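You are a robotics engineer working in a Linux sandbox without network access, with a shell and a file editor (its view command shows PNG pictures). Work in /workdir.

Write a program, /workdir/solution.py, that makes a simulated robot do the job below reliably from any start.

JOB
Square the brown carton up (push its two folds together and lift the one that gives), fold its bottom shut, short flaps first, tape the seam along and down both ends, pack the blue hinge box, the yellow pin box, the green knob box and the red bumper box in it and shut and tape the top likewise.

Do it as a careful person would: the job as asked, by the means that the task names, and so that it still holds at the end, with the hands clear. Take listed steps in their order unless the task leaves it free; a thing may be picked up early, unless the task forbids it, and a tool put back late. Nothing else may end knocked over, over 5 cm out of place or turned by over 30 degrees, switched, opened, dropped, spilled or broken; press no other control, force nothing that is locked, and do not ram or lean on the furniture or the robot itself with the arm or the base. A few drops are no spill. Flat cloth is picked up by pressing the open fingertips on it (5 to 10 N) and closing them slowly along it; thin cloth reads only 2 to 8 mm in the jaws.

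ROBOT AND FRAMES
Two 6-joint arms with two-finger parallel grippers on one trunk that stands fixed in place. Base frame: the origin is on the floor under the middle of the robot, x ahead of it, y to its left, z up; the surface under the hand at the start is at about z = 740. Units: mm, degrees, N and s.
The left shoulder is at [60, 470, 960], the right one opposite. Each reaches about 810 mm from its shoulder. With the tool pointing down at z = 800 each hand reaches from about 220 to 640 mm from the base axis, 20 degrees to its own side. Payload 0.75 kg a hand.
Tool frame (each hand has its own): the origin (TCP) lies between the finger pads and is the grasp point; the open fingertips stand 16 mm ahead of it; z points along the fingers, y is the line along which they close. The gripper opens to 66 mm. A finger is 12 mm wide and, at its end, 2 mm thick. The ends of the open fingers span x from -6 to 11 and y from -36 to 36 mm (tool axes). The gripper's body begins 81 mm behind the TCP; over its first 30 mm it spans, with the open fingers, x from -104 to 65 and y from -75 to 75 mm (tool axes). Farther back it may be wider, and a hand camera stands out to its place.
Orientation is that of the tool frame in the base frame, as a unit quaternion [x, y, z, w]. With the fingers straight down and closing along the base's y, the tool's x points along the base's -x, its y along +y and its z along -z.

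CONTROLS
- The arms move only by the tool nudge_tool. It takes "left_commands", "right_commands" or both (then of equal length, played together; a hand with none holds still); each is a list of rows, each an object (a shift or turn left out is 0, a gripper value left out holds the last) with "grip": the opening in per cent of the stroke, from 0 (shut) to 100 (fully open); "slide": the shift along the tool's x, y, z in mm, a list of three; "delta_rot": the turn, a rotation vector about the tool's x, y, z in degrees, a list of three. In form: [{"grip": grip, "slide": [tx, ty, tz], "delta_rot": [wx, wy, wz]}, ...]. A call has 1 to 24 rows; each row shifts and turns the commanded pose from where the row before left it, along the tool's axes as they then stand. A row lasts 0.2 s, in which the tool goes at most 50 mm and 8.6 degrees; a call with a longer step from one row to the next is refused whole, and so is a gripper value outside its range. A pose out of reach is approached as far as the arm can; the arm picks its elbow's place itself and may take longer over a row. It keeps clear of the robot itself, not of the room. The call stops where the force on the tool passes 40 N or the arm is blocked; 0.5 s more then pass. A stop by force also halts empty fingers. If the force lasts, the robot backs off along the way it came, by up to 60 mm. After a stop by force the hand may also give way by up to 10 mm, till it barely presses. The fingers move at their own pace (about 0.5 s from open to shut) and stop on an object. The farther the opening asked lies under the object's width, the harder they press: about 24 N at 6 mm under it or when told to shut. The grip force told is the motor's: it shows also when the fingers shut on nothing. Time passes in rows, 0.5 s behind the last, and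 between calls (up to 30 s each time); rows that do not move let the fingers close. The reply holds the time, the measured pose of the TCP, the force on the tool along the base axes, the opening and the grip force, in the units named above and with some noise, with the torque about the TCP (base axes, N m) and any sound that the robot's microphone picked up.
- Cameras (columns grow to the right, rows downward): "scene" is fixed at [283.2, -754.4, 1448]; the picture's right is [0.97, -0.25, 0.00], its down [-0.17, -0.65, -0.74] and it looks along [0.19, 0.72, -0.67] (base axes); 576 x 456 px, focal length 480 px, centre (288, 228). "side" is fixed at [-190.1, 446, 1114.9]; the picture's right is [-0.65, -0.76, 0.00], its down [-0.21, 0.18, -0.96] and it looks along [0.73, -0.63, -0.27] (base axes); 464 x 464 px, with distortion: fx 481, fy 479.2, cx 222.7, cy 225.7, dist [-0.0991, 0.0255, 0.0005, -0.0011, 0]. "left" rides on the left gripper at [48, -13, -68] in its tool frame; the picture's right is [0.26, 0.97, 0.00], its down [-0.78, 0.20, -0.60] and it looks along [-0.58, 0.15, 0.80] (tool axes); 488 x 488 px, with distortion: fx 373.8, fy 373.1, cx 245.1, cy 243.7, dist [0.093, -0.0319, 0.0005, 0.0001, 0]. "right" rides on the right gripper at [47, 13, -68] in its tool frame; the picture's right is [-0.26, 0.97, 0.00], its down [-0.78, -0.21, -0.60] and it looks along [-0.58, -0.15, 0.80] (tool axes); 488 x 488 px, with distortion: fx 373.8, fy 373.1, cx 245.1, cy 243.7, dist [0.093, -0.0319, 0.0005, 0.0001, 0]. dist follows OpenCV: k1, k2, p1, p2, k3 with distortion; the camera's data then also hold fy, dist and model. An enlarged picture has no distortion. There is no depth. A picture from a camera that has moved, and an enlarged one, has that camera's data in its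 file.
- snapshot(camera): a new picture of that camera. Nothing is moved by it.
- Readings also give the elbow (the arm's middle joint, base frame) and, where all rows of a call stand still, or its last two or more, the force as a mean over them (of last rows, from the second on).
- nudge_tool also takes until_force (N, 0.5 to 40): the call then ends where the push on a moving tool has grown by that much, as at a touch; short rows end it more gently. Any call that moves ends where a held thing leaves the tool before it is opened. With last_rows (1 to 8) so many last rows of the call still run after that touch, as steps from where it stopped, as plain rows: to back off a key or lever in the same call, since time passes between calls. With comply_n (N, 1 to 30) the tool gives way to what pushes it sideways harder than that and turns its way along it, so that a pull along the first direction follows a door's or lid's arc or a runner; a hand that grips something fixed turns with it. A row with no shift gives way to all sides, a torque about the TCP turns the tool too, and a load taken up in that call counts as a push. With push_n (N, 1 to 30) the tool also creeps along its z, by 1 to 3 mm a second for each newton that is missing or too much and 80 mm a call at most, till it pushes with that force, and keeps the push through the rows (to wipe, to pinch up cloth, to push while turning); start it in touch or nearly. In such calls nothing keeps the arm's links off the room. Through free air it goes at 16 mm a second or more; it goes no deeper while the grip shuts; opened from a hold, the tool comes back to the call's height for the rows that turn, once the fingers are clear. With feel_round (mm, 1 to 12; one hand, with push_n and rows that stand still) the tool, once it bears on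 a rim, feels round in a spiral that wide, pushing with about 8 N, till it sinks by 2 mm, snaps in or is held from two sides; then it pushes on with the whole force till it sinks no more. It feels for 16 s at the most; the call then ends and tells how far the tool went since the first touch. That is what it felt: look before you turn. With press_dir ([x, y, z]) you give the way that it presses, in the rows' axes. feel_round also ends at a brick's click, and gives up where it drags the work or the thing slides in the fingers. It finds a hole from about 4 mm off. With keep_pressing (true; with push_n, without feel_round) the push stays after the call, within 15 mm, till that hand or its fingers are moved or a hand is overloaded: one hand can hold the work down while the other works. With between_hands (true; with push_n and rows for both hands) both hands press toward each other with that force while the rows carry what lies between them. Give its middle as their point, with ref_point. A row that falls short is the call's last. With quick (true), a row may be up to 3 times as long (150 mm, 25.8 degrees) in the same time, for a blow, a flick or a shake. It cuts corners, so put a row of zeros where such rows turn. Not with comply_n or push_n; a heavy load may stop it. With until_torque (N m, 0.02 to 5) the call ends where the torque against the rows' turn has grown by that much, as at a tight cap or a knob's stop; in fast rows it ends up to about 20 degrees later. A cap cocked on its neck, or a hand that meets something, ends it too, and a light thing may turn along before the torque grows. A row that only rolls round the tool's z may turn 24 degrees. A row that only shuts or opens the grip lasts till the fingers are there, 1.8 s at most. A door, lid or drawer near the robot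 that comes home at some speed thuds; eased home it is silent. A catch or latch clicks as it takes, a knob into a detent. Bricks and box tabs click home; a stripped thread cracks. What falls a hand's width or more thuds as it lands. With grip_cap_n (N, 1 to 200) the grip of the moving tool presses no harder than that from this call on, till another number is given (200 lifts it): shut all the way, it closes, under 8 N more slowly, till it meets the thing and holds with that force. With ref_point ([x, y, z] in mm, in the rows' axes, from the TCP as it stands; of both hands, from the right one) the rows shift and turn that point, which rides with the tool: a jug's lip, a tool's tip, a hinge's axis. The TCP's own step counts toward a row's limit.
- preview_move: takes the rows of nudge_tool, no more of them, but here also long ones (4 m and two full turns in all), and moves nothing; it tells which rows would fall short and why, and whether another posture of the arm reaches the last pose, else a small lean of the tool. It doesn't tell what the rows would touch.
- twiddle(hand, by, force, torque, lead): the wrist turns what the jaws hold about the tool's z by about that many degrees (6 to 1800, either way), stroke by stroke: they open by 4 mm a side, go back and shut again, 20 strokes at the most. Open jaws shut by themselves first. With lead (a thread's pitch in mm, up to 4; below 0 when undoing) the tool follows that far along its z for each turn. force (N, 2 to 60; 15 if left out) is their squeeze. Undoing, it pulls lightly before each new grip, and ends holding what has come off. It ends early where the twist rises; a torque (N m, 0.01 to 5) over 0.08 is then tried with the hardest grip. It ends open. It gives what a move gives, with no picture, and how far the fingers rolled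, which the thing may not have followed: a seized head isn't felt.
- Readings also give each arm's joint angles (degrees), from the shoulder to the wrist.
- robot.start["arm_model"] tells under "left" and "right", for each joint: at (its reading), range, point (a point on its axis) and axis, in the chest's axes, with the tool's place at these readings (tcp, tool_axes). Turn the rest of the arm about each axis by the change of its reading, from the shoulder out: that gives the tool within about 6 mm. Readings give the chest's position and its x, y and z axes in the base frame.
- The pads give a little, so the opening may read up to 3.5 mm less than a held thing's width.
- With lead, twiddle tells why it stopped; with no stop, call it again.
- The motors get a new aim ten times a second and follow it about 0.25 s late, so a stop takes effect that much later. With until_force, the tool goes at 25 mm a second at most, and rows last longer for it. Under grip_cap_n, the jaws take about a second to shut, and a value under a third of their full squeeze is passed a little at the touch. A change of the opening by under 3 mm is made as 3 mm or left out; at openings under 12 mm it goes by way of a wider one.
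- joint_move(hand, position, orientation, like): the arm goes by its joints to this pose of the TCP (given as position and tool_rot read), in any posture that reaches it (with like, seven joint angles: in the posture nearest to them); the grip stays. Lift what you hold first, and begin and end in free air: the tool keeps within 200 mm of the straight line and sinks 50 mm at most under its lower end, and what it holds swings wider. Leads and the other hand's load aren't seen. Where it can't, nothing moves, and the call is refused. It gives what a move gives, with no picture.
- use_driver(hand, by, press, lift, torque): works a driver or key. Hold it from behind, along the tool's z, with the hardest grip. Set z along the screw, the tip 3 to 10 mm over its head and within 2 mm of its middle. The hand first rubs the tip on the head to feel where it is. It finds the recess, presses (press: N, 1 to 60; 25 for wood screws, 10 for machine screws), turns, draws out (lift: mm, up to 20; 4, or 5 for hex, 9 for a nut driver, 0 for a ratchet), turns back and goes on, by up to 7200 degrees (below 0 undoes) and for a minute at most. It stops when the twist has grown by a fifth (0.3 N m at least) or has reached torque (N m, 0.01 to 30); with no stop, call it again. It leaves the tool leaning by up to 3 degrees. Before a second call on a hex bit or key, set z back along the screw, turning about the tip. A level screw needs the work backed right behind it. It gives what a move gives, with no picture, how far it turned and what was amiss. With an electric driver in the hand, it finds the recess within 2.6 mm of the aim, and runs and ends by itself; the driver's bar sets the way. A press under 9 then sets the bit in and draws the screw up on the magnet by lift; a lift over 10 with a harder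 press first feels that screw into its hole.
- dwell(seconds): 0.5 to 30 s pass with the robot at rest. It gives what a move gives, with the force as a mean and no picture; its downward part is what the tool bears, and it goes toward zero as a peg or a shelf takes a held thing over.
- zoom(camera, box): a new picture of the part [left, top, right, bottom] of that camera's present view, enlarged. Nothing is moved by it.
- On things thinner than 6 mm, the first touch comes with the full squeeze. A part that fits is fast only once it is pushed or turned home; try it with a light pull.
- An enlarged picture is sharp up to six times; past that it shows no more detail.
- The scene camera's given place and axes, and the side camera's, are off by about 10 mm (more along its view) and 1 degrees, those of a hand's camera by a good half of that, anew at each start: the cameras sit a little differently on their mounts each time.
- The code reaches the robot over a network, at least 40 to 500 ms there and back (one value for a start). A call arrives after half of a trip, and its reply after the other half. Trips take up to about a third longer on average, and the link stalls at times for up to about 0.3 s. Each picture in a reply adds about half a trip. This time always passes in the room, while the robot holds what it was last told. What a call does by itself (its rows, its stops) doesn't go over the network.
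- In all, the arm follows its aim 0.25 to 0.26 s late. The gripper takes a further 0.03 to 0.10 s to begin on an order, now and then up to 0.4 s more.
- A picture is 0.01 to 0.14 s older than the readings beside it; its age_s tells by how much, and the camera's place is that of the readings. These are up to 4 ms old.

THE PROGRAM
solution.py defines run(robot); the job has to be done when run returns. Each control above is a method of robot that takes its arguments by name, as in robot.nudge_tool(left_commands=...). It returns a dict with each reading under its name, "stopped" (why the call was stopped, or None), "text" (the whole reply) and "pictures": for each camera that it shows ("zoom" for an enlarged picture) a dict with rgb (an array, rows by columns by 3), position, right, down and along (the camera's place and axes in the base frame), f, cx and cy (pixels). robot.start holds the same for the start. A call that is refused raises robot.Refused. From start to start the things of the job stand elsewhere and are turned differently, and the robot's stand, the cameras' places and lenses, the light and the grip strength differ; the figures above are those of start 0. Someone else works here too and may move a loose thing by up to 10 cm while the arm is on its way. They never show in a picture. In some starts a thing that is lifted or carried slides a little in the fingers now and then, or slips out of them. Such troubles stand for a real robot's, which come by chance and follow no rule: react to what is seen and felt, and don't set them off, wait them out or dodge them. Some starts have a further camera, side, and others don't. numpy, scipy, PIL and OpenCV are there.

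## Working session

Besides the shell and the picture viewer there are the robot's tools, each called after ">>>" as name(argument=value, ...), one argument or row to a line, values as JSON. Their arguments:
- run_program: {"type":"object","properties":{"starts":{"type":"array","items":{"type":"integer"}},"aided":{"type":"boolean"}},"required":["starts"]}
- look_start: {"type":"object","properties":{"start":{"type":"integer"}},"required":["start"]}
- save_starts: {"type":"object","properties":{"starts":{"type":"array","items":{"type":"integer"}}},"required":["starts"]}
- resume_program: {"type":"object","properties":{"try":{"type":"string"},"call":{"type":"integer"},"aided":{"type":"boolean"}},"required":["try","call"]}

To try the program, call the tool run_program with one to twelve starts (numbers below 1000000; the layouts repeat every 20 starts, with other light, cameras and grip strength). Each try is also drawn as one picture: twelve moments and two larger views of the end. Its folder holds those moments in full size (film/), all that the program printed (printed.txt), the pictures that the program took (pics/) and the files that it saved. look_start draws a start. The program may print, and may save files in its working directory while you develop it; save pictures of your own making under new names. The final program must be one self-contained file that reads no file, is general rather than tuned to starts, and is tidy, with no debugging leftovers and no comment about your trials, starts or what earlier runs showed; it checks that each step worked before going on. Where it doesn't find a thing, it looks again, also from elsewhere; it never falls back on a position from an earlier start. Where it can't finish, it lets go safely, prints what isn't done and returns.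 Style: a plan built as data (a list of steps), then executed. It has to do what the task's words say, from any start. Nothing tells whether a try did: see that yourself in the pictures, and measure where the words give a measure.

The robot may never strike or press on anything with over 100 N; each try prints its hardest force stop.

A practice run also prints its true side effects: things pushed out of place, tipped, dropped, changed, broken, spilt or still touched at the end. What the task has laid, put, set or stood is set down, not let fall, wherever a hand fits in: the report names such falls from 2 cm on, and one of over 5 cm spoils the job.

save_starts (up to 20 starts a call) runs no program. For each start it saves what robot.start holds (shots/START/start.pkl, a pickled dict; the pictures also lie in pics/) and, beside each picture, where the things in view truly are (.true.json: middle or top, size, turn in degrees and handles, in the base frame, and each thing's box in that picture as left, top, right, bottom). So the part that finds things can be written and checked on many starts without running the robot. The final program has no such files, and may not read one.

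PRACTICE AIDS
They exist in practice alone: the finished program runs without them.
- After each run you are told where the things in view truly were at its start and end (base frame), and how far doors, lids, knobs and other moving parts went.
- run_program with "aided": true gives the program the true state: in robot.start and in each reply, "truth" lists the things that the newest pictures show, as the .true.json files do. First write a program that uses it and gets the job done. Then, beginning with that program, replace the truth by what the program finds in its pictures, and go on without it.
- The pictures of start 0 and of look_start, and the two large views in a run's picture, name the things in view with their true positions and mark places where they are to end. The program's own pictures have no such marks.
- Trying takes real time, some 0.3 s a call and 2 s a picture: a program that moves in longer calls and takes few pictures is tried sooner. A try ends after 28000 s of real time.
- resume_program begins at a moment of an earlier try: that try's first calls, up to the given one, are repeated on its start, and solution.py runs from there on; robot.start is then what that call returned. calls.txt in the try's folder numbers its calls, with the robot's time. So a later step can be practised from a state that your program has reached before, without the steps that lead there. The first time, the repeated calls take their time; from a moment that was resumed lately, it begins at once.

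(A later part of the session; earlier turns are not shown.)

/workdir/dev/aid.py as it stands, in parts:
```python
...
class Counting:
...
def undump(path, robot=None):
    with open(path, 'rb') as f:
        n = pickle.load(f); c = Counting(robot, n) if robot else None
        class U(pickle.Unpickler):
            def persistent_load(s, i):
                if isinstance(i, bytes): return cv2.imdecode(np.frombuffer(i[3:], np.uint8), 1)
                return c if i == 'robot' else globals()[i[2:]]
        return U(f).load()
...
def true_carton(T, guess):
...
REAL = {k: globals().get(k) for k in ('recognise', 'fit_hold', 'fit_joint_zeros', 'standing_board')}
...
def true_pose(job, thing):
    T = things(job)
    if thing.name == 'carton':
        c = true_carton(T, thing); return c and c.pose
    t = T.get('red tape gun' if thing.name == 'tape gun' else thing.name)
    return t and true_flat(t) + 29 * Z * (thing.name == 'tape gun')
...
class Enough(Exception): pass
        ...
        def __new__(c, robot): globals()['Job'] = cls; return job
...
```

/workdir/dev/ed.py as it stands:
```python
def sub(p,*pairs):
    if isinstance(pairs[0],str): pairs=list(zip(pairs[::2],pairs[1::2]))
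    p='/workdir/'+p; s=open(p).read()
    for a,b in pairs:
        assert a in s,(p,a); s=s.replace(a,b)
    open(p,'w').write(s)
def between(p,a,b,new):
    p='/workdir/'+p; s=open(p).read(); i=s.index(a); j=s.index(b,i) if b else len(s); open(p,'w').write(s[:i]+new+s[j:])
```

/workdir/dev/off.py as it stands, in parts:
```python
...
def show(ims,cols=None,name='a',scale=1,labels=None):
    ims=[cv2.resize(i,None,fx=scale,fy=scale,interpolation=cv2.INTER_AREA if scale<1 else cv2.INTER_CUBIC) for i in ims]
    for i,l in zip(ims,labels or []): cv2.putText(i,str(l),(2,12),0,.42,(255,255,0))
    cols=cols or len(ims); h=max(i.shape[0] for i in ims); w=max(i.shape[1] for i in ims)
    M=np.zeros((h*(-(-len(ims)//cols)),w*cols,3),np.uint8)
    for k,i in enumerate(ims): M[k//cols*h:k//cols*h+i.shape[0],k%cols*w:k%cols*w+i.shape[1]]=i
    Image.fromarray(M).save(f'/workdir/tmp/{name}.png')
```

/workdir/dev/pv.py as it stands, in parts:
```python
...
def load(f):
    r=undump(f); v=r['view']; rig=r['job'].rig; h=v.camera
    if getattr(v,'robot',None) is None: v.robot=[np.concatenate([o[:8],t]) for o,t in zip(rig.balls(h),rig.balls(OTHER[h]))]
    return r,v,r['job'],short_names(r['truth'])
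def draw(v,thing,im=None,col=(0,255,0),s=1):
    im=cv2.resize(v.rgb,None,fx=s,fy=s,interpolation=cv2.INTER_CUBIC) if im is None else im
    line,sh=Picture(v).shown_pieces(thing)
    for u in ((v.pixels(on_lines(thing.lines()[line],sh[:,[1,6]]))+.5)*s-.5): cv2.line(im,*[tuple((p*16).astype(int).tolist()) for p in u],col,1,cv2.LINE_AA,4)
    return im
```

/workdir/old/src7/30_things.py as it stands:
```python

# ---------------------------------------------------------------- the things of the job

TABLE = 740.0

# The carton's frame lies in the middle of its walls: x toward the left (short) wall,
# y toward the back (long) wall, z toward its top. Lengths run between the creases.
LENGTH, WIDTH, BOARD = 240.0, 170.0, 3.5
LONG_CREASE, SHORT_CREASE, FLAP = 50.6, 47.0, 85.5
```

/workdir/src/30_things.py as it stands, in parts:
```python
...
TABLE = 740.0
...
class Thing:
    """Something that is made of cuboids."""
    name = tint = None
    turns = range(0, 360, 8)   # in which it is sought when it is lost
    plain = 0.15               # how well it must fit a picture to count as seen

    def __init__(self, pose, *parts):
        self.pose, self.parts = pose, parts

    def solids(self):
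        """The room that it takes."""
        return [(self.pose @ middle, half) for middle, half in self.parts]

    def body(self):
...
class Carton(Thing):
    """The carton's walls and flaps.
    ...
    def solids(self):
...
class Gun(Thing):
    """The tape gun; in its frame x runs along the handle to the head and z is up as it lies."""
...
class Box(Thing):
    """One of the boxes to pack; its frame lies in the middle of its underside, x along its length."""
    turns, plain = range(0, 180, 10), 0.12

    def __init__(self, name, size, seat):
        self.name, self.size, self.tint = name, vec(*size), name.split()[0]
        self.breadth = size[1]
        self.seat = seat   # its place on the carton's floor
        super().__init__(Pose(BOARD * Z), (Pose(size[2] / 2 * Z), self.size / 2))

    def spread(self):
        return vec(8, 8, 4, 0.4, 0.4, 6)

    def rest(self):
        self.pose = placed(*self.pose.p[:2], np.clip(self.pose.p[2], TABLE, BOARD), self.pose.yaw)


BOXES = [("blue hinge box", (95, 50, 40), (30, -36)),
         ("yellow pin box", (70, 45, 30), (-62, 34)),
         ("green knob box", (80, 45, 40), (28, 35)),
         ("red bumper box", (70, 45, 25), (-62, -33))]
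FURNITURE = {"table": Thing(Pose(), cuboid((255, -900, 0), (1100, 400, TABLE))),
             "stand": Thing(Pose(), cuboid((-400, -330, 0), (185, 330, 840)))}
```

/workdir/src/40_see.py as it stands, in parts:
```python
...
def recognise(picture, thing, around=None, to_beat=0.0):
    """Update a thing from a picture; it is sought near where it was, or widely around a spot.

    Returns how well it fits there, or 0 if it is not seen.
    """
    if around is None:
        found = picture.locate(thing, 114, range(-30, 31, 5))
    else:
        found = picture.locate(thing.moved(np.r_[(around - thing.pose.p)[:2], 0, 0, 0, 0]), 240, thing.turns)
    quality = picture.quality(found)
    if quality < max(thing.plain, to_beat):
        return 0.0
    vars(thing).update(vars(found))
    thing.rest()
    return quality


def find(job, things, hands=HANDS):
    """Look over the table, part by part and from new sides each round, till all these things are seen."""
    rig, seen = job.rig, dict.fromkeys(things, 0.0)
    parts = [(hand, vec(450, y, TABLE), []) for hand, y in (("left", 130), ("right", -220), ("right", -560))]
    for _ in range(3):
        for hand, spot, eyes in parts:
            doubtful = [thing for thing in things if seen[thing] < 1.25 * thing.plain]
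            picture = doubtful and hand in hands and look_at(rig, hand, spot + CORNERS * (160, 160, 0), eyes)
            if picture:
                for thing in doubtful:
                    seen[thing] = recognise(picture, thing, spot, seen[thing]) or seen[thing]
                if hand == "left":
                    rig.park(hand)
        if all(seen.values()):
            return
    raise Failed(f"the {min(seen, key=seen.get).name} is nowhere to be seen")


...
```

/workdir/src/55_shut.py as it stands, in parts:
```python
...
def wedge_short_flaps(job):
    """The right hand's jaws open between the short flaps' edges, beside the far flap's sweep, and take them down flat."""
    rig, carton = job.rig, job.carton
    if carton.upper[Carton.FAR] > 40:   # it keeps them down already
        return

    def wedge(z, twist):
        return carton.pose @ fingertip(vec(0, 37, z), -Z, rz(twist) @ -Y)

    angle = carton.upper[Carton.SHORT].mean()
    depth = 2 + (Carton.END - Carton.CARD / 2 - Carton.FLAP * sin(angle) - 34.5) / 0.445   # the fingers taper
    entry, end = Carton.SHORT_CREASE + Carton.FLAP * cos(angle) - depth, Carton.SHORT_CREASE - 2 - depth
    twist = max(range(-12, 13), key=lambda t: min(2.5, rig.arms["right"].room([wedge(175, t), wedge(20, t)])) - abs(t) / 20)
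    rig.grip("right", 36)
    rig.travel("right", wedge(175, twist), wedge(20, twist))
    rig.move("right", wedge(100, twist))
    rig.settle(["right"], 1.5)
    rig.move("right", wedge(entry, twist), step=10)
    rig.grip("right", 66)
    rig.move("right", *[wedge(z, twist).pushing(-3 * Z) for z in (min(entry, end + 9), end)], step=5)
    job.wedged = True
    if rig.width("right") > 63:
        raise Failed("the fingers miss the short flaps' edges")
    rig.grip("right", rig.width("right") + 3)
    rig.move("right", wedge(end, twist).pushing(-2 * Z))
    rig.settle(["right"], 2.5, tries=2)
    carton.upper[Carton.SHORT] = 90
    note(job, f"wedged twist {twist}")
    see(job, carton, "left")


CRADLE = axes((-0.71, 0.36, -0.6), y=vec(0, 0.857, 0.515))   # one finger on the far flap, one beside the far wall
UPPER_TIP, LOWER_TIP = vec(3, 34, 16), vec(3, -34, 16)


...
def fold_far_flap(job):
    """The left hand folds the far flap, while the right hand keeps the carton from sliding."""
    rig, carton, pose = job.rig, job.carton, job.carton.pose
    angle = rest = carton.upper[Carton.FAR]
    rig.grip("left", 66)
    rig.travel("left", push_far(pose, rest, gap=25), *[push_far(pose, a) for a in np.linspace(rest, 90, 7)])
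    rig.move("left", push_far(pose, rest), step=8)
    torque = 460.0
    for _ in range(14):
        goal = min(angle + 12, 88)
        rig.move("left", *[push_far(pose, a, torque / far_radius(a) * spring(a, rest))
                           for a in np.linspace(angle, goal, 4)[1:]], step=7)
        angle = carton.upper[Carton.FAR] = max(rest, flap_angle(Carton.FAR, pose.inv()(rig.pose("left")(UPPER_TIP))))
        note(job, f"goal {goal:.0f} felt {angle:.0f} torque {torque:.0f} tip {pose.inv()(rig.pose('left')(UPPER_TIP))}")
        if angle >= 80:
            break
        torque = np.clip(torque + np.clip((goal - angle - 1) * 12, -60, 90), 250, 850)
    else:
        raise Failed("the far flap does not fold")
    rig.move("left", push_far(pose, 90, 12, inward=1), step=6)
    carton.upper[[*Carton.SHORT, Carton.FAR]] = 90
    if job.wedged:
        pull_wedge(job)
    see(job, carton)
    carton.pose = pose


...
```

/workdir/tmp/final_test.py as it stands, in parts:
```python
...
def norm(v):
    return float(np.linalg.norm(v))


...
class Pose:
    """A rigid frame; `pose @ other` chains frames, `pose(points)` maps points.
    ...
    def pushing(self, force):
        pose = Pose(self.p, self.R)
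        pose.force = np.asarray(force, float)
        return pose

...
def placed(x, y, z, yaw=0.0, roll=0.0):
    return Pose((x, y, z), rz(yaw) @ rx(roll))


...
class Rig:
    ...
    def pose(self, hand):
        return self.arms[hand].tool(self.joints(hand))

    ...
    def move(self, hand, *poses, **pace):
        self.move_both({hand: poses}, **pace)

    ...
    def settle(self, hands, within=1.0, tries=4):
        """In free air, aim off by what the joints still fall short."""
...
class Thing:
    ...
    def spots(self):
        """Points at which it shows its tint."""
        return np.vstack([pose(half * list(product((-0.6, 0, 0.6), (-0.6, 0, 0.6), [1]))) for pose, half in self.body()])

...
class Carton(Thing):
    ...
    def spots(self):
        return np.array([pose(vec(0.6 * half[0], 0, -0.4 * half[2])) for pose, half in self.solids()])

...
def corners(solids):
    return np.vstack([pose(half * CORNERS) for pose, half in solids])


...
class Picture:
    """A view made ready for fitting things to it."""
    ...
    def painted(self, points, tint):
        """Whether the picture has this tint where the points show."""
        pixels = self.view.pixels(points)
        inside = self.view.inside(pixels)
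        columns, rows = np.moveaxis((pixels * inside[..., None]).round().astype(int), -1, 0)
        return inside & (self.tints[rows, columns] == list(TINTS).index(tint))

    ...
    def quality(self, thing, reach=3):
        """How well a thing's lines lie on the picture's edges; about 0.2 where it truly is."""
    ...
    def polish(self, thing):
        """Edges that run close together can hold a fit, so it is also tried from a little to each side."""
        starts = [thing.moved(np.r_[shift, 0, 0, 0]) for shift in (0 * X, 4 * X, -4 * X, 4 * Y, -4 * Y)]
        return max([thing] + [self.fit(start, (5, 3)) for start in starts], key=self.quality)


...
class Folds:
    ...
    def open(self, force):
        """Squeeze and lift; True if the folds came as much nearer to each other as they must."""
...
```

View /workdir/tmp/a.png

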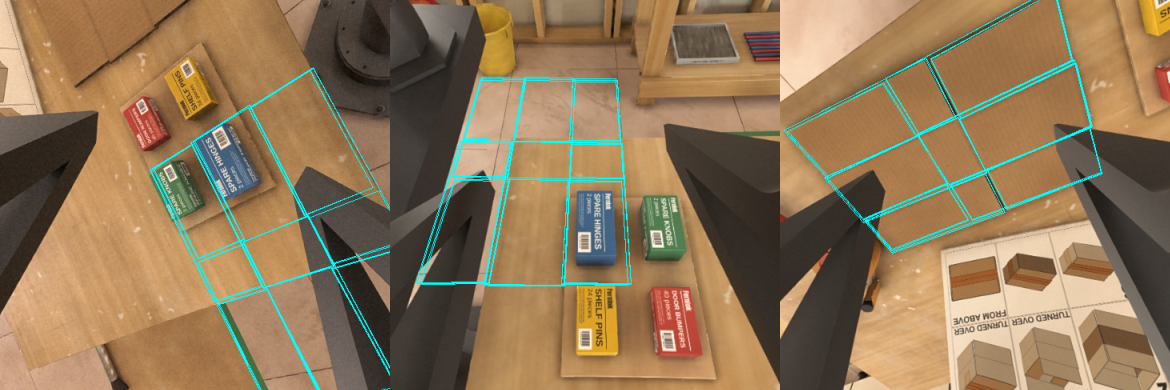

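```bash
cd /workdir && cat > tmp/e.py <<'E'
exec(open('dev/ed.py').read())
sub('src/40_see.py','''    quality = picture.quality(found)
    if quality < max(thing.plain, to_beat):
''','''    quality, (table, half) = picture.quality(found), FURNITURE["table"].solids()[0]
    overhang = (np.abs(corners(found.solids()) - table.p) - half)[:, :2].max(0)
    if quality < max(thing.plain, to_beat) or (overhang > (70, 0)).any():
''','''seen[thing] < 1.25 * thing.plain]''','''seen[thing] < thing.sure]''')
sub('src/30_things.py','''    plain = 0.15               # how well it must fit a picture to count as seen
''','''    plain, sure = 0.15, 0.21   # how well it must fit a picture to count as seen, and to end a search at once
''','''    turns, plain = range(0, 180, 10), 0.12
''','''    turns, plain, sure = range(0, 180, 10), 0.11, 0.15
''')
sub('src/55_shut.py','''    angle = carton.upper[Carton.SHORT].mean()
''','''    angle = np.maximum(carton.upper[Carton.SHORT], 70).mean()
''','''    rig.move("right", wedge(end, twist).pushing(-2 * Z))
    rig.settle(["right"], 2.5, tries=2)
    carton.upper''','''    for force in (2, 4, 6, 8):
        rig.move("right", wedge(end, twist).pushing(-force * Z))
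        if rig.pose("right").p[2] < rig.aimed("right").p[2] + 2:
            break
    rig.move("right", wedge(end, twist).pushing(-2 * Z))
    carton.upper''',
'''

CRADLE =''','''

def keep_wedge(job):
    """Ease or press the wedge: too deep, its hand is in the far flap's way; too high, the short flaps are."""
    aimed = job.rig.aimed("right")
    high = job.rig.pose("right").p[2] - aimed.p[2]
    if job.wedged and not -5 < high < 3:
        job.rig.move("right", aimed.pushing(np.clip(aimed.force - 0.35 * high * Z, -8, 5)))


CRADLE =''','''        goal = min(angle + 12, 88)
''','''        keep_wedge(job)
        goal = min(angle + 12, 88)
''')
E
python3 tmp/e.py; cat > tmp/q.py <<'E'
exec(open('/workdir/dev/pv.py').read())
import glob
for r in sorted(glob.glob('runs/09[23]_start*'))[int(sys.argv[1])::2]:
    fs={}
    for f in sorted(glob.glob(r+'/see_0[345]*.pk')):
        d=undump(f)
        if d.get('around') is not None: fs.setdefault(f.split('see_')[1][:3],d)
    out=[]
    for k,d in fs.items():
        job=d['job']; job.rig.robot=Counting.__new__(Counting); job.rig.robot.__dict__['truth']=d['truth']; p=Picture(d['view'])
        fresh=[Carton(placed(0, 0, TABLE + 6.5, 90, -90), Carton.FLAT),Gun(Pose((TABLE + Gun.HEIGHT) * Z))]+[Box(*b) for b in BOXES]
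        for th in fresh:
            th.plain=0.06
            q=REAL['recognise'](p,th,d['around']); P=true_pose(job,th)
            if q:
                ok=norm((th.pose.p-P.p)[:2])<20 if P else norm(th.pose.p[:2]-(480,-570))<70
                out.append(f"{th.name[:3]}{'' if ok else '!'}{q:.2f}")
        out.append('|')
    print(r[5:],*out,flush=True)
E
(python3 tmp/q.py 0 > tmp/o0 2>&1 & python3 tmp/q.py 1 > tmp/o1 2>&1; wait); cat tmp/o0 tmp/o1 | cut -c1-200
```

```text
092_start15 tap!0.06 blu0.17 yel0.18 gre0.18 red0.15 | car0.21 red!0.08 | car!0.09 tap0.29 red!0.11 |
092_start4 car!0.13 blu0.17 yel0.18 gre0.16 red0.15 | car0.21 red!0.08 | car!0.12 tap0.30 yel!0.06 red!0.10 |
092_start8 blu0.20 yel0.20 gre0.16 red0.16 | car0.21 | car!0.11 tap0.29 yel!0.06 red!0.11 |
093_start1 car!0.13 blu0.17 yel0.16 gre0.17 red0.14 | car0.21 tap!0.06 yel!0.06 red!0.07 | car!0.10 tap0.29 red!0.08 |
093_start11 blu0.18 yel0.15 gre0.19 red0.12 | car0.21 | tap0.28 yel!0.08 red!0.10 |
093_start16 blu0.20 yel0.19 gre0.17 red0.16 | car0.19 | car!0.11 tap0.30 red!0.10 |
093_start5 tap!0.06 blu0.18 yel0.16 gre0.18 red0.15 | car0.18 red!0.07 | car!0.08 tap0.27 red!0.09 |
093_start7 blu0.18 yel0.18 gre0.16 red0.15 | car0.20 red!0.06 | tap0.28 red!0.12 |
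092_start16 blu0.20 yel0.19 gre0.17 red0.16 | car0.19 | car!0.11 tap0.30 red!0.10 |
092_start7 blu0.18 yel0.18 gre0.16 red0.15 | car0.20 red!0.06 | tap0.29 red!0.12 |
092_start9 car!0.11 tap!0.09 blu0.19 yel0.19 gre0.15 red0.15 | car0.19 | tap0.27 red!0.06 |
093_start10 tap!0.07 blu0.18 yel0.19 gre0.14 red0.16 | car0.19 | car!0.09 tap0.27 red!0.11 |
093_start12 tap!0.06 blu0.19 yel0.18 gre0.14 red0.16 | car0.23 yel!0.07 | car!0.11 tap0.28 yel!0.08 gre!0.06 red!0.11 |
093_start3 tap!0.07 blu0.17 yel0.18 gre0.15 red0.17 | car0.19 | tap0.29 red!0.10 |
093_start6 car!0.11 blu0.19 yel0.18 gre0.19 red0.15 | car0.20 tap!0.07 | tap0.29 yel!0.07 red!0.12 |
093_start9 car!0.11 tap!0.10 blu0.19 yel0.19 gre0.15 red0.15 | car0.19 red!0.07 | tap0.27 |
```

```bash
cd /workdir && grep -n "== 1 " -A34 runs/093_start5/notes.txt | cut -c1-190 | head -40; grep -n "== 16 " -A24 runs/093_start5/notes.txt | cut -c1-230
```

```text
12:== 1 square the carton up
13-#56 saw carton q0.20 at[401,-268,746] 72 moved[-1,-1] 0 err[-5,-7,0] -0.3 k88/88 u[0,0,0,0]/[0,0,0,0]
14-#63 slid Le[3,0,9] f[0,-5,-15] w0 Re[3,-2,1] f[-2,2,-3] w0 | d[26,-1,2] r[0,-9,-1] k88 u[0,0,0,0]
15-#69 saw carton q0.21 at[402,-248,746] 81 moved[21,-3] -9 err[-4,-6,0] -0.2 k88/88 u[0,0,0,0]/[0,0,0,0]
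16-#72 saw carton q0.19 at[401,-246,746] 81 moved[-1,2] 0 err[-5,-4,0] -0.2 k88/88 u[0,0,0,0]/[0,0,0,0]
17-#79 slid Le[3,1,5] f[-1,-2,-12] w0 Re[2,1,2] f[-3,-2,-5] w0 | d[7,-1,13] r[0,-9,0] k88 u[0,0,0,0]
18-#85 saw carton q0.19 at[385,-243,746] 90 moved[4,2] -0 err[-4,-6,0] -0.5 k88/88 u[0,0,0,0]/[0,0,0,0]
19-#90 touch firm Le[-3,-2,3] f[0,1,-9] w0 Re[-3,-1,3] f[3,1,-16] w64 | d[6,-1,-3] r[0,0,0] k88 u[0,0,0,0]
20-#91 touch light Le[-3,-2,2] f[1,0,-6] w0 Re[-3,0,2] f[2,1,-11] w65 | d[6,-1,-3] r[0,0,0] k88 u[0,0,0,0]
21-#98 opening: nearer -1.0 of 18.6 raised [0.7 0.8] Le[10,15,-2] f[4,-19,-11] w0 Re[2,-10,-1] f[-4,13,-1] w66 | d[-4,-48,-12] r[0,1,13] k88 u[0,0,0,0]
22-#104 saw carton q0.18 at[384,-244,746] 90 moved[-1,-1] -0 err[-7,-4,0] -0.3 k88/88 u[0,0,0,0]/[0,0,0,0]
23-#107 saw carton q0.19 at[385,-244,746] 90 moved[0,0] -0 err[-7,-4,0] -0.4 k88/88 u[0,0,0,0]/[0,0,0,0]
24-#112 touch firm Le[-2,-1,3] f[2,-2,-10] w0 Re[-2,0,3] f[4,1,-18] w65 | d[4,-1,-7] r[0,0,0] k88 u[0,0,0,0]
25-#113 touch light Le[-2,-1,2] f[2,-2,-6] w0 Re[-2,0,2] f[3,1,-14] w65 | d[4,-1,-7] r[0,0,0] k88 u[0,0,0,0]
26-   #119 STOPPED: stopped in row 5 (left hand): the force on the tool passed its limit at 40 N (the readings are from after the stop); the commanded pose is now the measured one
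27-FAILED 1 square the carton up at #119: stopped in row 5 (left hand): the force on the tool passed its limit at 40 N (the readings are from after the stop); the commanded pose is now the m
28-#119 let go
29-#119 failed Le[0,0,0] f[1,-2,-8] w0 Re[0,0,0] f[0,0,-6] w66 | d[2,-1,-8] r[0,0,0] k88 u[0,0,0,0]
30-#128 let go done | d[3,-1,-12] r[0,1,0] k88 u[0,0,0,0]
31-#131 saw carton q0.21 at[392,-248,746] 89 moved[7,-4] -1 err[-4,-7,0] -0.3 k88/88 u[0,0,0,0]/[0,0,0,0]
32:== 1 square the carton up
33-#134 saw carton q0.21 at[392,-247,746] 89 moved[0,0] 0 err[-4,-6,0] -0.3 k88/88 u[0,0,0,0]/[0,0,0,0]
34-#141 slid Le[1,-2,6] f[-3,2,-6] w0 Re[1,0,2] f[-4,0,-4] w0 | d[9,-1,5] r[0,-1,0] k88 u[0,0,0,0]
35-#147 saw carton q0.18 at[384,-245,746] 90 moved[3,0] -0 err[-4,-7,0] -0.3 k88/88 u[0,0,0,0]/[0,0,0,0]
36-#152 touch firm Le[-2,-2,3] f[2,-2,-9] w0 Re[-3,0,2] f[4,1,-17] w64 | d[7,-1,-4] r[0,0,0] k88 u[0,0,0,0]
37-#153 touch light Le[-2,-2,2] f[1,-1,-5] w0 Re[-3,1,2] f[2,0,-13] w65 | d[7,-1,-4] r[0,0,0] k88 u[0,0,0,0]
38-#160 opening: nearer 17.0 of 18.6 raised [0.9 0.8] Le[2,7,-4] f[-2,-7,1] w0 Re[1,1,-1] f[0,8,1] w66 | d[-4,-47,-7] r[0,0,0] k54 u[0,0,0,0]
39-#166 overbent Le[0,-1,-1] f[1,-1,-2] w0 Re[2,-3,0] f[3,4,-12] w66 | d[43,-57,-8] r[0,1,0] k-45 u[0,0,0,0]
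40-#171 saw carton q0.17 at[385,-264,828] 89 moved[1,-4] -1 err[-2,4,0] -0.4 k5/1 u[0,0,0,0]/[0,0,0,0]
41--- 02.ck call 172 109s peak35 [387,-268,829] yaw89 k1 u[0,0,0,0]
42-== 2 stand it bottom up
43-#180 tips clamped Le[4,1,4] f[-3,-2,-1] w65 Re[0,-3,0] f[-1,8,2] w66 | d[1,-1,-4] r[0,0,0] k-0 u[0,0,0,0] l[[124,-59,1],[123,8,1]] r[[-128,-55,4],[-128,13,3]] low0
44-#182 tips 2 Le[1,1,-5] f[-1,-4,3] w66 Re[0,-3,-1] f[0,8,0] w66 | d[20,-81,-2] r[18,-1,2] k2 u[0,0,0,0] l[[121,-59,0],[124,9,1]] r[[-130,-54,3],[-127,14,3]] low38
45-#183 tips 3 Le[0,1,-7] f[-2,-3,1] w66 Re[1,-3,-2] f[0,8,2] w66 | d[48,-78,-1] r[45,-1,2] k2 u[0,0,0,0] l[[121,-58,1],[124,10,1]] r[[-130,-53,3],[-127,15,3]] low4
46-#185 tips 5 Le[-3,0,-4] f[-2,-2,2] w66 Re[3,-4,-1] f[-1,8,0] w66 | d[94,-80,-1] r[89,-2,3] k3 u[0,0,0,0] l[[121,-56,-1],[124,12,0]] r[[-130,-51,1],[-126,16,1]] low30
47-#192 saw carton q0.14 at[388,-170,876] 91 moved[3,0] 1 err[-1,0,0] -0.0 k3/2 u[0,0,0,0]/[0,0,0,0]
48-#192 saw carton q0.00 at[385,-264,828] 89 moved[0,0] 0 err[-4,-95,-48] -2.5 k5/2 u[0,0,0,0]/[0,0,0,0]
49-#195 saw carton q0.17 at[386,-174,876] 91 moved[-2,-4] -0 err[-3,-5,0] -0.5 k2/2 u[0,0,0,0]/[0,0,0,0]
50--- 03.ck call 196 61s peak22 [389,-169,876] yaw91 k2 u[0,0,0,0]
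51-== 3 fold the bottom's short flaps
137:== 16 lay the carton on its side
138-#375 tips clamped Le[-5,-2,3] f[11,-14,0] w34 Re[1,-1,-1] f[-12,11,2] w34 | d[-1,-1,1] r[0,0,1] k2 u[90,90,90,90] l[[128,33,24],[129,60,1]] r[[-124,63,0],[-125,31,16]] low0
139-#377 tips 2 Le[-5,-3,-6] f[5,-10,2] w34 Re[1,-4,-2] f[-7,14,1] w34 | d[-28,-8,43] r[35,-1,-12] k2 u[90,90,90,90] l[[126,34,22],[127,62,-1]] r[[-124,62,-3],[-126,30,13]] low12
140-#378 tips 3 Le[-5,-1,1] f[1,-7,-1] w34 Re[0,-4,-3] f[-5,15,2] w34 | d[-44,-15,50] r[59,-10,-19] k2 u[90,90,90,90] l[[125,35,21],[126,62,-2]] r[[-125,61,-4],[-126,29,12]] low40
141-#380 tips 5 Le[-7,-4,2] f[0,-5,-1] w34 Re[2,-5,1] f[-9,15,3] w34 | d[-75,-20,-25] r[89,-15,-16] k2 u[90,90,90,90] l[[126,34,19],[127,61,-4]] r[[-125,59,-6],[-126,27,9]] low21
142-#388 saw carton q0.17 at[442,-227,828] 107 moved[2,3] 2 err[-4,5,0] -0.1 k4/-2 u[0,0,0,0]/[0,0,0,1]
143-#388 saw carton q0.00 at[382,-188,876] 128 moved[0,0] 0 err[-64,45,48] 21.3 k2/2 u[90,90,90,90]/[90,90,90,90]
144-#391 saw carton q0.15 at[441,-224,828] 107 moved[-1,3] -0 err[-5,8,0] -0.2 k6/-2 u[0,0,0,0]/[0,0,0,1]
145--- 17.ck call 392 70s peak28 [446,-232,829] yaw107 k-2 u[0,0,0,1]
146-== 17 stand it on its bottom
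147-#398 pinched Re[0,2,0] f[2,1,-5] w4 | d[-8,-4,0] r[4,0,0] k-2 u[0,0,0,-3]
148-#407 saw carton q0.17 at[403,-213,792] 130 moved[9,-10] -0 err[-1,-3,0] -0.4 k-2/-2 u[0,0,0,0]/[0,0,0,1]
149-#407 saw carton q0.17 at[422,-164,828] 130 moved[-19,60] 23 err[19,45,35] 0.3 k9/-2 u[0,0,0,0]/[0,0,0,1]
150-FAILED 17 stand it on its bottom at #407: the carton has slipped from the hands
151-#407 let go
152-#407 failed Re[-2,-1,-2] f[-3,-2,3] w66 | d[-22,35,43] r[90,0,0] k-2 u[0,0,0,1]
153-#410 let go done | d[-22,35,43] r[90,0,0] k-2 u[0,0,0,1]
154-#413 saw carton q0.19 at[430,-162,827] 130 moved[8,3] -1 err[27,48,35] -0.3 k10/-2 u[0,0,0,0]/[0,0,0,1]
155-== 17 stand it on its bottom
156-#419 pinched Re[0,0,-3] f[-2,-2,1] w0 | d[-12,35,22] r[90,5,-5] k-2 u[0,0,0,1]
157-#428 saw carton q0.18 at[430,-182,792] 123 moved[36,21] -7 err[-1,-3,0] 0.2 k-1/-2 u[0,0,0,0]/[0,0,0,-1]
158-#428 saw carton q0.00 at[430,-162,827] 130 moved[0,0] 0 err[-1,17,35] 6.5 k10/-2 u[0,0,0,0]/[0,0,0,-1]
159-#431 saw carton q0.17 at[427,-182,792] 123 moved[-3,1] -0 err[-4,-3,0] -0.2 k-2/-2 u[0,0,0,0]/[0,0,0,-1]
160--- 18.ck call 432 37s peak17 [431,-179,792] yaw123 k-2 u[0,0,0,-1]
161-== 18 bring the carton into place
```

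```bash
cd /workdir && grep -h "opening: nearer" runs/09*/notes.txt runs/08[89]*/notes.txt | awk '{printf "%s ", $4}'; echo; cat > tmp/q.py <<'E'
exec(open('/workdir/dev/pv.py').read())
import glob
ims=[]
for f in ['see_407_carton','see_413_carton']:
    r,v,job,T=load(f'runs/093_start5/{f}.pk'); p=Picture(v); th=r['thing']
    q=REAL['recognise'](p,th,None); c=true_carton(T,th); c.upper=np.zeros(4)
    c=p.polish(c); print(q,p.quality(c))
    ims+= [draw(v,th)]
ims.append(draw(v,c))
show(ims,scale=0.8)
for r in ['093_start11','093_start7','093_start6','093_start12','093_start1']:
  for f in sorted(glob.glob(f'runs/{r}/see_0[45]*.pk')):
    d=undump(f)
    if d.get('around') is None or not f.endswith(('blue.pk','tape.pk')): continue
    p=Picture(d['view']); o=[]
    for b in BOXES:
        th=Box(*b); th.plain=.07; q=REAL['recognise'](p,th,d['around'])
        if q:
            s=th.spots(); S=th.pose(np.array(list(product(np.linspace(-.4,.4,7),np.linspace(-.4,.4,5),[1])))*th.size)
            o.append(f'{th.name[:3]} q{q:.2f} p{p.painted(s,th.tint).mean():.2f}/{p.painted(S,th.tint).mean():.2f}')
    if o: print(r,f[-12:],*o)
E
python3 tmp/q.py
```

```text
18.3 18.3 18.1 17.7 17.0 16.4 18.8 18.7 17.9 17.7 17.1 18.5 -1.0 17.0 17.7 17.2 16.9 18.4 19.1 17.8 18.6 17.7 17.4 -6.6 -8.1 18.3 
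0.1730007 0.16489512
0.19233131 0.15591837
093_start11 _045_blue.pk blu q0.18 p0.56/0.57 yel q0.15 p0.89/0.86 gre q0.19 p0.78/0.83 red q0.12 p0.89/0.83
093_start11 _045_tape.pk blu q0.18 p0.56/0.57 yel q0.15 p0.89/0.86 gre q0.19 p0.78/0.83 red q0.12 p0.89/0.83
093_start11 _052_tape.pk yel q0.08 p0.44/0.43 red q0.10 p0.33/0.40
093_start7 _045_blue.pk blu q0.18 p0.67/0.77 yel q0.18 p0.67/0.74 gre q0.16 p0.78/0.86 red q0.15 p0.89/0.80
093_start7 _045_tape.pk blu q0.18 p0.67/0.77 yel q0.18 p0.67/0.74 gre q0.16 p0.78/0.86 red q0.15 p0.89/0.80
093_start7 _052_tape.pk red q0.12 p1.00/1.00
093_start6 _045_blue.pk blu q0.19 p0.67/0.66 yel q0.18 p0.89/0.86 gre q0.19 p0.89/0.86 red q0.15 p0.89/0.80
093_start6 _045_tape.pk blu q0.19 p0.67/0.66 yel q0.18 p0.89/0.86 gre q0.19 p0.89/0.86 red q0.15 p0.89/0.80
093_start6 _052_tape.pk red q0.12 p1.00/1.00
093_start12 _045_blue.pk blu q0.19 p0.56/0.66 yel q0.18 p0.89/0.89 gre q0.14 p0.89/0.89 red q0.16 p0.89/0.83
093_start12 _045_tape.pk blu q0.19 p0.56/0.66 yel q0.18 p0.89/0.89 gre q0.14 p0.89/0.89 red q0.16 p0.89/0.83
093_start12 _052_tape.pk yel q0.08 p0.33/0.20 red q0.11 p1.00/1.00
093_start1 _045_blue.pk blu q0.17 p0.56/0.66 yel q0.16 p0.89/0.89 gre q0.17 p0.78/0.86 red q0.14 p0.78/0.89
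093_start1 _045_tape.pk blu q0.17 p0.56/0.66 yel q0.16 p0.89/0.89 gre q0.17 p0.78/0.86 red q0.14 p0.78/0.89
093_start1 _052_tape.pk red q0.08 p1.00/1.00
```

```bash
cd /workdir; wc -l src/*.py; cat src/40_see.py
```

```text
   153 src/00_head.py
   447 src/10_arm.py
   153 src/20_calib.py
   214 src/30_things.py
   188 src/35_fit.py
   174 src/40_see.py
   307 src/50_erect.py
   195 src/55_shut.py
   235 src/60_tape.py
    93 src/65_pack.py
   123 src/90_plan.py
  2282 total


# ---------------------------------------------------------------- looking

def viewpoints(rig, hand, points, distance, but):
    """Postures from which a hand's camera has a free view of these points, the handiest first."""
    arm, target, postures, costs = rig.arms[hand], points.mean(0), [], []
    for bearing, slope, roll in product(range(0, 360, 30), (50, 65, 80), range(0, 360, 45)):
        along = -rz(bearing) @ ry(-slope) @ X
        camera = Pose(target - distance * along, axes(along, y=-Z) @ rz(roll) @ rx(-9))
        for room, q in arm.ways([camera @ arm.camera.inv()]):
            if room > 8 and abs(q[4]) > 15:
                postures.append(q)
                costs.append(np.abs(q - rig.joints(hand)) @ (2, 1, 1, 0.5, 0.5, 0.4) + 3 * abs(slope - 65))
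    found, solids, other = [], rig.solids(but), rig.balls(OTHER[hand])
    for q, cost, room in zip(postures, costs, rig.clearance(hand, postures) if postures else []):
        if room > 35:
            eye = (arm.tool(q) @ arm.camera).p
            found.append((cost + 1000 * (behind_balls(eye, points, *other) | behind(eye, points, solids)).mean(), q))
    return [q for _, q in sorted(found, key=lambda pair: pair[0])]


def look_at(rig, hand, points, eyes, but=(), distance=280):
    """A picture of these points, taken well away from the `eyes` so far, or None if there is no such place."""
    distance = max(distance, 2.1 * np.linalg.norm(points - points.mean(0), axis=1).max())
    if rig.width(hand) < 60:
        rig.grip(hand, 66)
    for q in viewpoints(rig, hand, points, distance, but):
        eye = (rig.arms[hand].tool(q) @ rig.arms[hand].camera).p
        if all(norm(eye - other) > distance / 3 for other in eyes):
            eyes.append(eye)
            rig.go(hand, q)
            rig.wait()
            return Picture(rig.look(hand))
    return None


def recognise(picture, thing, around=None, to_beat=0.0):
    """Update a thing from a picture; it is sought near where it was, or widely around a spot.

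    Returns how well it fits there, or 0 if it is not seen.
    """
    if around is None:
        found = picture.locate(thing, 114, range(-30, 31, 5))
    else:
        found = picture.locate(thing.moved(np.r_[(around - thing.pose.p)[:2], 0, 0, 0, 0]), 240, thing.turns)
    quality, (table, half) = picture.quality(found), FURNITURE["table"].solids()[0]
    overhang = (np.abs(corners(found.solids()) - table.p) - half)[:, :2].max(0)
    if quality < max(thing.plain, to_beat) or (overhang > (70, 0)).any():
        return 0.0
    vars(thing).update(vars(found))
    thing.rest()
    return quality


def find(job, things, hands=HANDS):
    """Look over the table, part by part and from new sides each round, till all these things are seen."""
    rig, seen = job.rig, dict.fromkeys(things, 0.0)
    parts = [(hand, vec(450, y, TABLE), []) for hand, y in (("left", 130), ("right", -220), ("right", -560))]
    for _ in range(3):
        for hand, spot, eyes in parts:
            doubtful = [thing for thing in things if seen[thing] < thing.sure]
            picture = doubtful and hand in hands and look_at(rig, hand, spot + CORNERS * (160, 160, 0), eyes)
            if picture:
                for thing in doubtful:
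                    seen[thing] = recognise(picture, thing, spot, seen[thing]) or seen[thing]
                if hand == "left":
                    rig.park(hand)
        if all(seen.values()):
            return
    raise Failed(f"the {min(seen, key=seen.get).name} is nowhere to be seen")


def see(job, thing, hand="right"):
    """Look at a thing till a picture bears out what is known of it; returns its pose."""
    eyes = []
    for attempt in range(5):
        expected = thing.lines()
        picture = look_at(job.rig, hand, corners(thing.solids()), eyes, but=(thing.name,))
        if picture and recognise(picture, thing):
            if np.linalg.norm(thing.lines() - expected, axis=-1).max() < 35:
                return thing.pose
        elif attempt == 2:
            find(job, [thing], [h for h in HANDS if h == hand or job.rig.parked(h)])
            eyes = []
    raise Failed(f"the {thing.name} is not to be seen as it should be")


def glance(job, thing, hand):
    """Look at a thing from close by, where the hand is; True if it is still about where it was."""
    picture = Picture(job.rig.look(hand))
    starts = [thing.moved(np.r_[shift, 0, 0, 0]) for shift in [0 * X, *CORNERS * (4, 4, 6)]]
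    found = picture.polish(max((picture.fit(start) for start in starts), key=picture.quality))
    if picture.quality(found) < thing.plain or max(found.pose.gap(thing.pose)) > 14:
        return False
    thing.pose = placed(*found.pose.p, found.pose.yaw)
    return True


def take(job, hand, thing, choose, opening, squeeze):
    """Grip a thing from above, with a last look on the way down, since it may have been moved meanwhile.

    `choose()` gives the tool's pose on the thing and the poses that are to follow; its last answer is returned.
    """
    rig = job.rig
    for _ in range(5):
        see(job, thing, hand)
        grasp, onward = choose()
        rig.grip(hand, opening, grip_cap_n=200)
        rig.travel(hand, thing.pose @ grasp + 90 * Z, thing.pose @ grasp, *onward)
        rig.move(hand, thing.pose @ grasp + 45 * Z, step=20)
        rig.settle([hand], 1.2)
        rig.wait()
        if glance(job, thing, hand):
            rig.move(hand, thing.pose @ grasp + 30 * Z, thing.pose @ grasp, step=10)
            note(job, "at the thing")
            if abs(rig.grip(hand, 0, grip_cap_n=squeeze) - thing.breadth) < 5:
                rig.blocks.pop(thing.name, None)
                return grasp, onward
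            rig.grip(hand, opening, grip_cap_n=200)
        rig.move(hand, rig.aimed(hand) + 70 * Z, step=20)
    raise Failed(f"the {hand} hand does not get hold of the {thing.name}")


def table_height(spots):
    """The level at which most of the spots on the table lie."""
    levels = spots[(np.abs(spots - (600, -230, TABLE)) < (330, 550, 12)).all(1), 2]
    if len(levels) < 20:
        return TABLE
    near = np.abs(levels - levels[:, None]) < 1.5
    return levels[near[near.sum(1).argmax()]].mean()


def standing_board(spots):
    """The room that the instruction board takes, from the spots that were matched above the table."""
    spots = spots[(spots[:, 2] > TABLE + 70) & (np.abs(spots - (700, -230, 900)) < (400, 600, 250)).all(1)]
    if len(spots) < 30:
        return Thing(Pose())
    for _ in range(5):
        middle, (_, _, R) = spots.mean(0), np.linalg.svd(spots - spots.mean(0), full_matrices=False)
        off = np.abs((spots - middle) @ R[2])
        spots = spots[off < max(8, 2 * off.mean())]
    R = axes(R[2], x=-Z)
    low, high = np.percentile((spots - middle) @ R, (0.5, 99.5), axis=0)
    return Thing(Pose(middle, R), cuboid(low - (35, 35, 6), high + (130, 35, 6)))


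def fit_hold(job, view):
    """How the gun lies in the fingers, or None if it is not seen there; its springy twist is not kept."""
    tool = Pose(R=Gun.GRASP.R)
    view.pose, view.robot = tool @ job.rig.arms["right"].camera, (np.zeros((0, 3)), np.zeros(0))
    picture, was = Picture(view), Handle(tool @ job.hold @ Pose(Gun.GRASP.p))
    random, best = np.random.default_rng(0), was
    for width in (0.2, 0.5, 1, 1, 1.4):
        starts = [was.moved(width * random.normal(size=6) * (7, 0, 3, 0, 9, 0) + (0, 0, 0, -roll * twist, 0, twist))
                  for twist in np.linspace(-14, 14, 9) for roll in (0, 0.8)]
        best = max([best] + [picture.fit(start, (24, 10, 4)) for start in starts], key=picture.quality)
        best = picture.fit(best, (6, 3))
        if picture.quality(best) > 0.225:
            break
    if picture.quality(best) < Handle.plain:
        return None
    roll, pivot, twist = turn_of(best.pose.R)
    if np.hypot(roll, twist) < 6:
        job.hold = tool.inv() @ Pose(best.pose.p * (1, 0, 1), ry(pivot)) @ Pose(-Gun.GRASP.p)
    return tool.inv() @ best.pose @ Pose(-Gun.GRASP.p)


def see_roller(job):
    """Look at the gun in the hand; returns where its roller is, from the middle of the carton's shut end."""
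    gun = fit_hold(job, job.rig.look("right"))
    if gun is None:
        raise Failed("the tape gun has slipped")
    return (job.carton.pose.inv() @ job.rig.pose("right") @ gun)(Gun.ROLLER) - Carton.LID * Z
```

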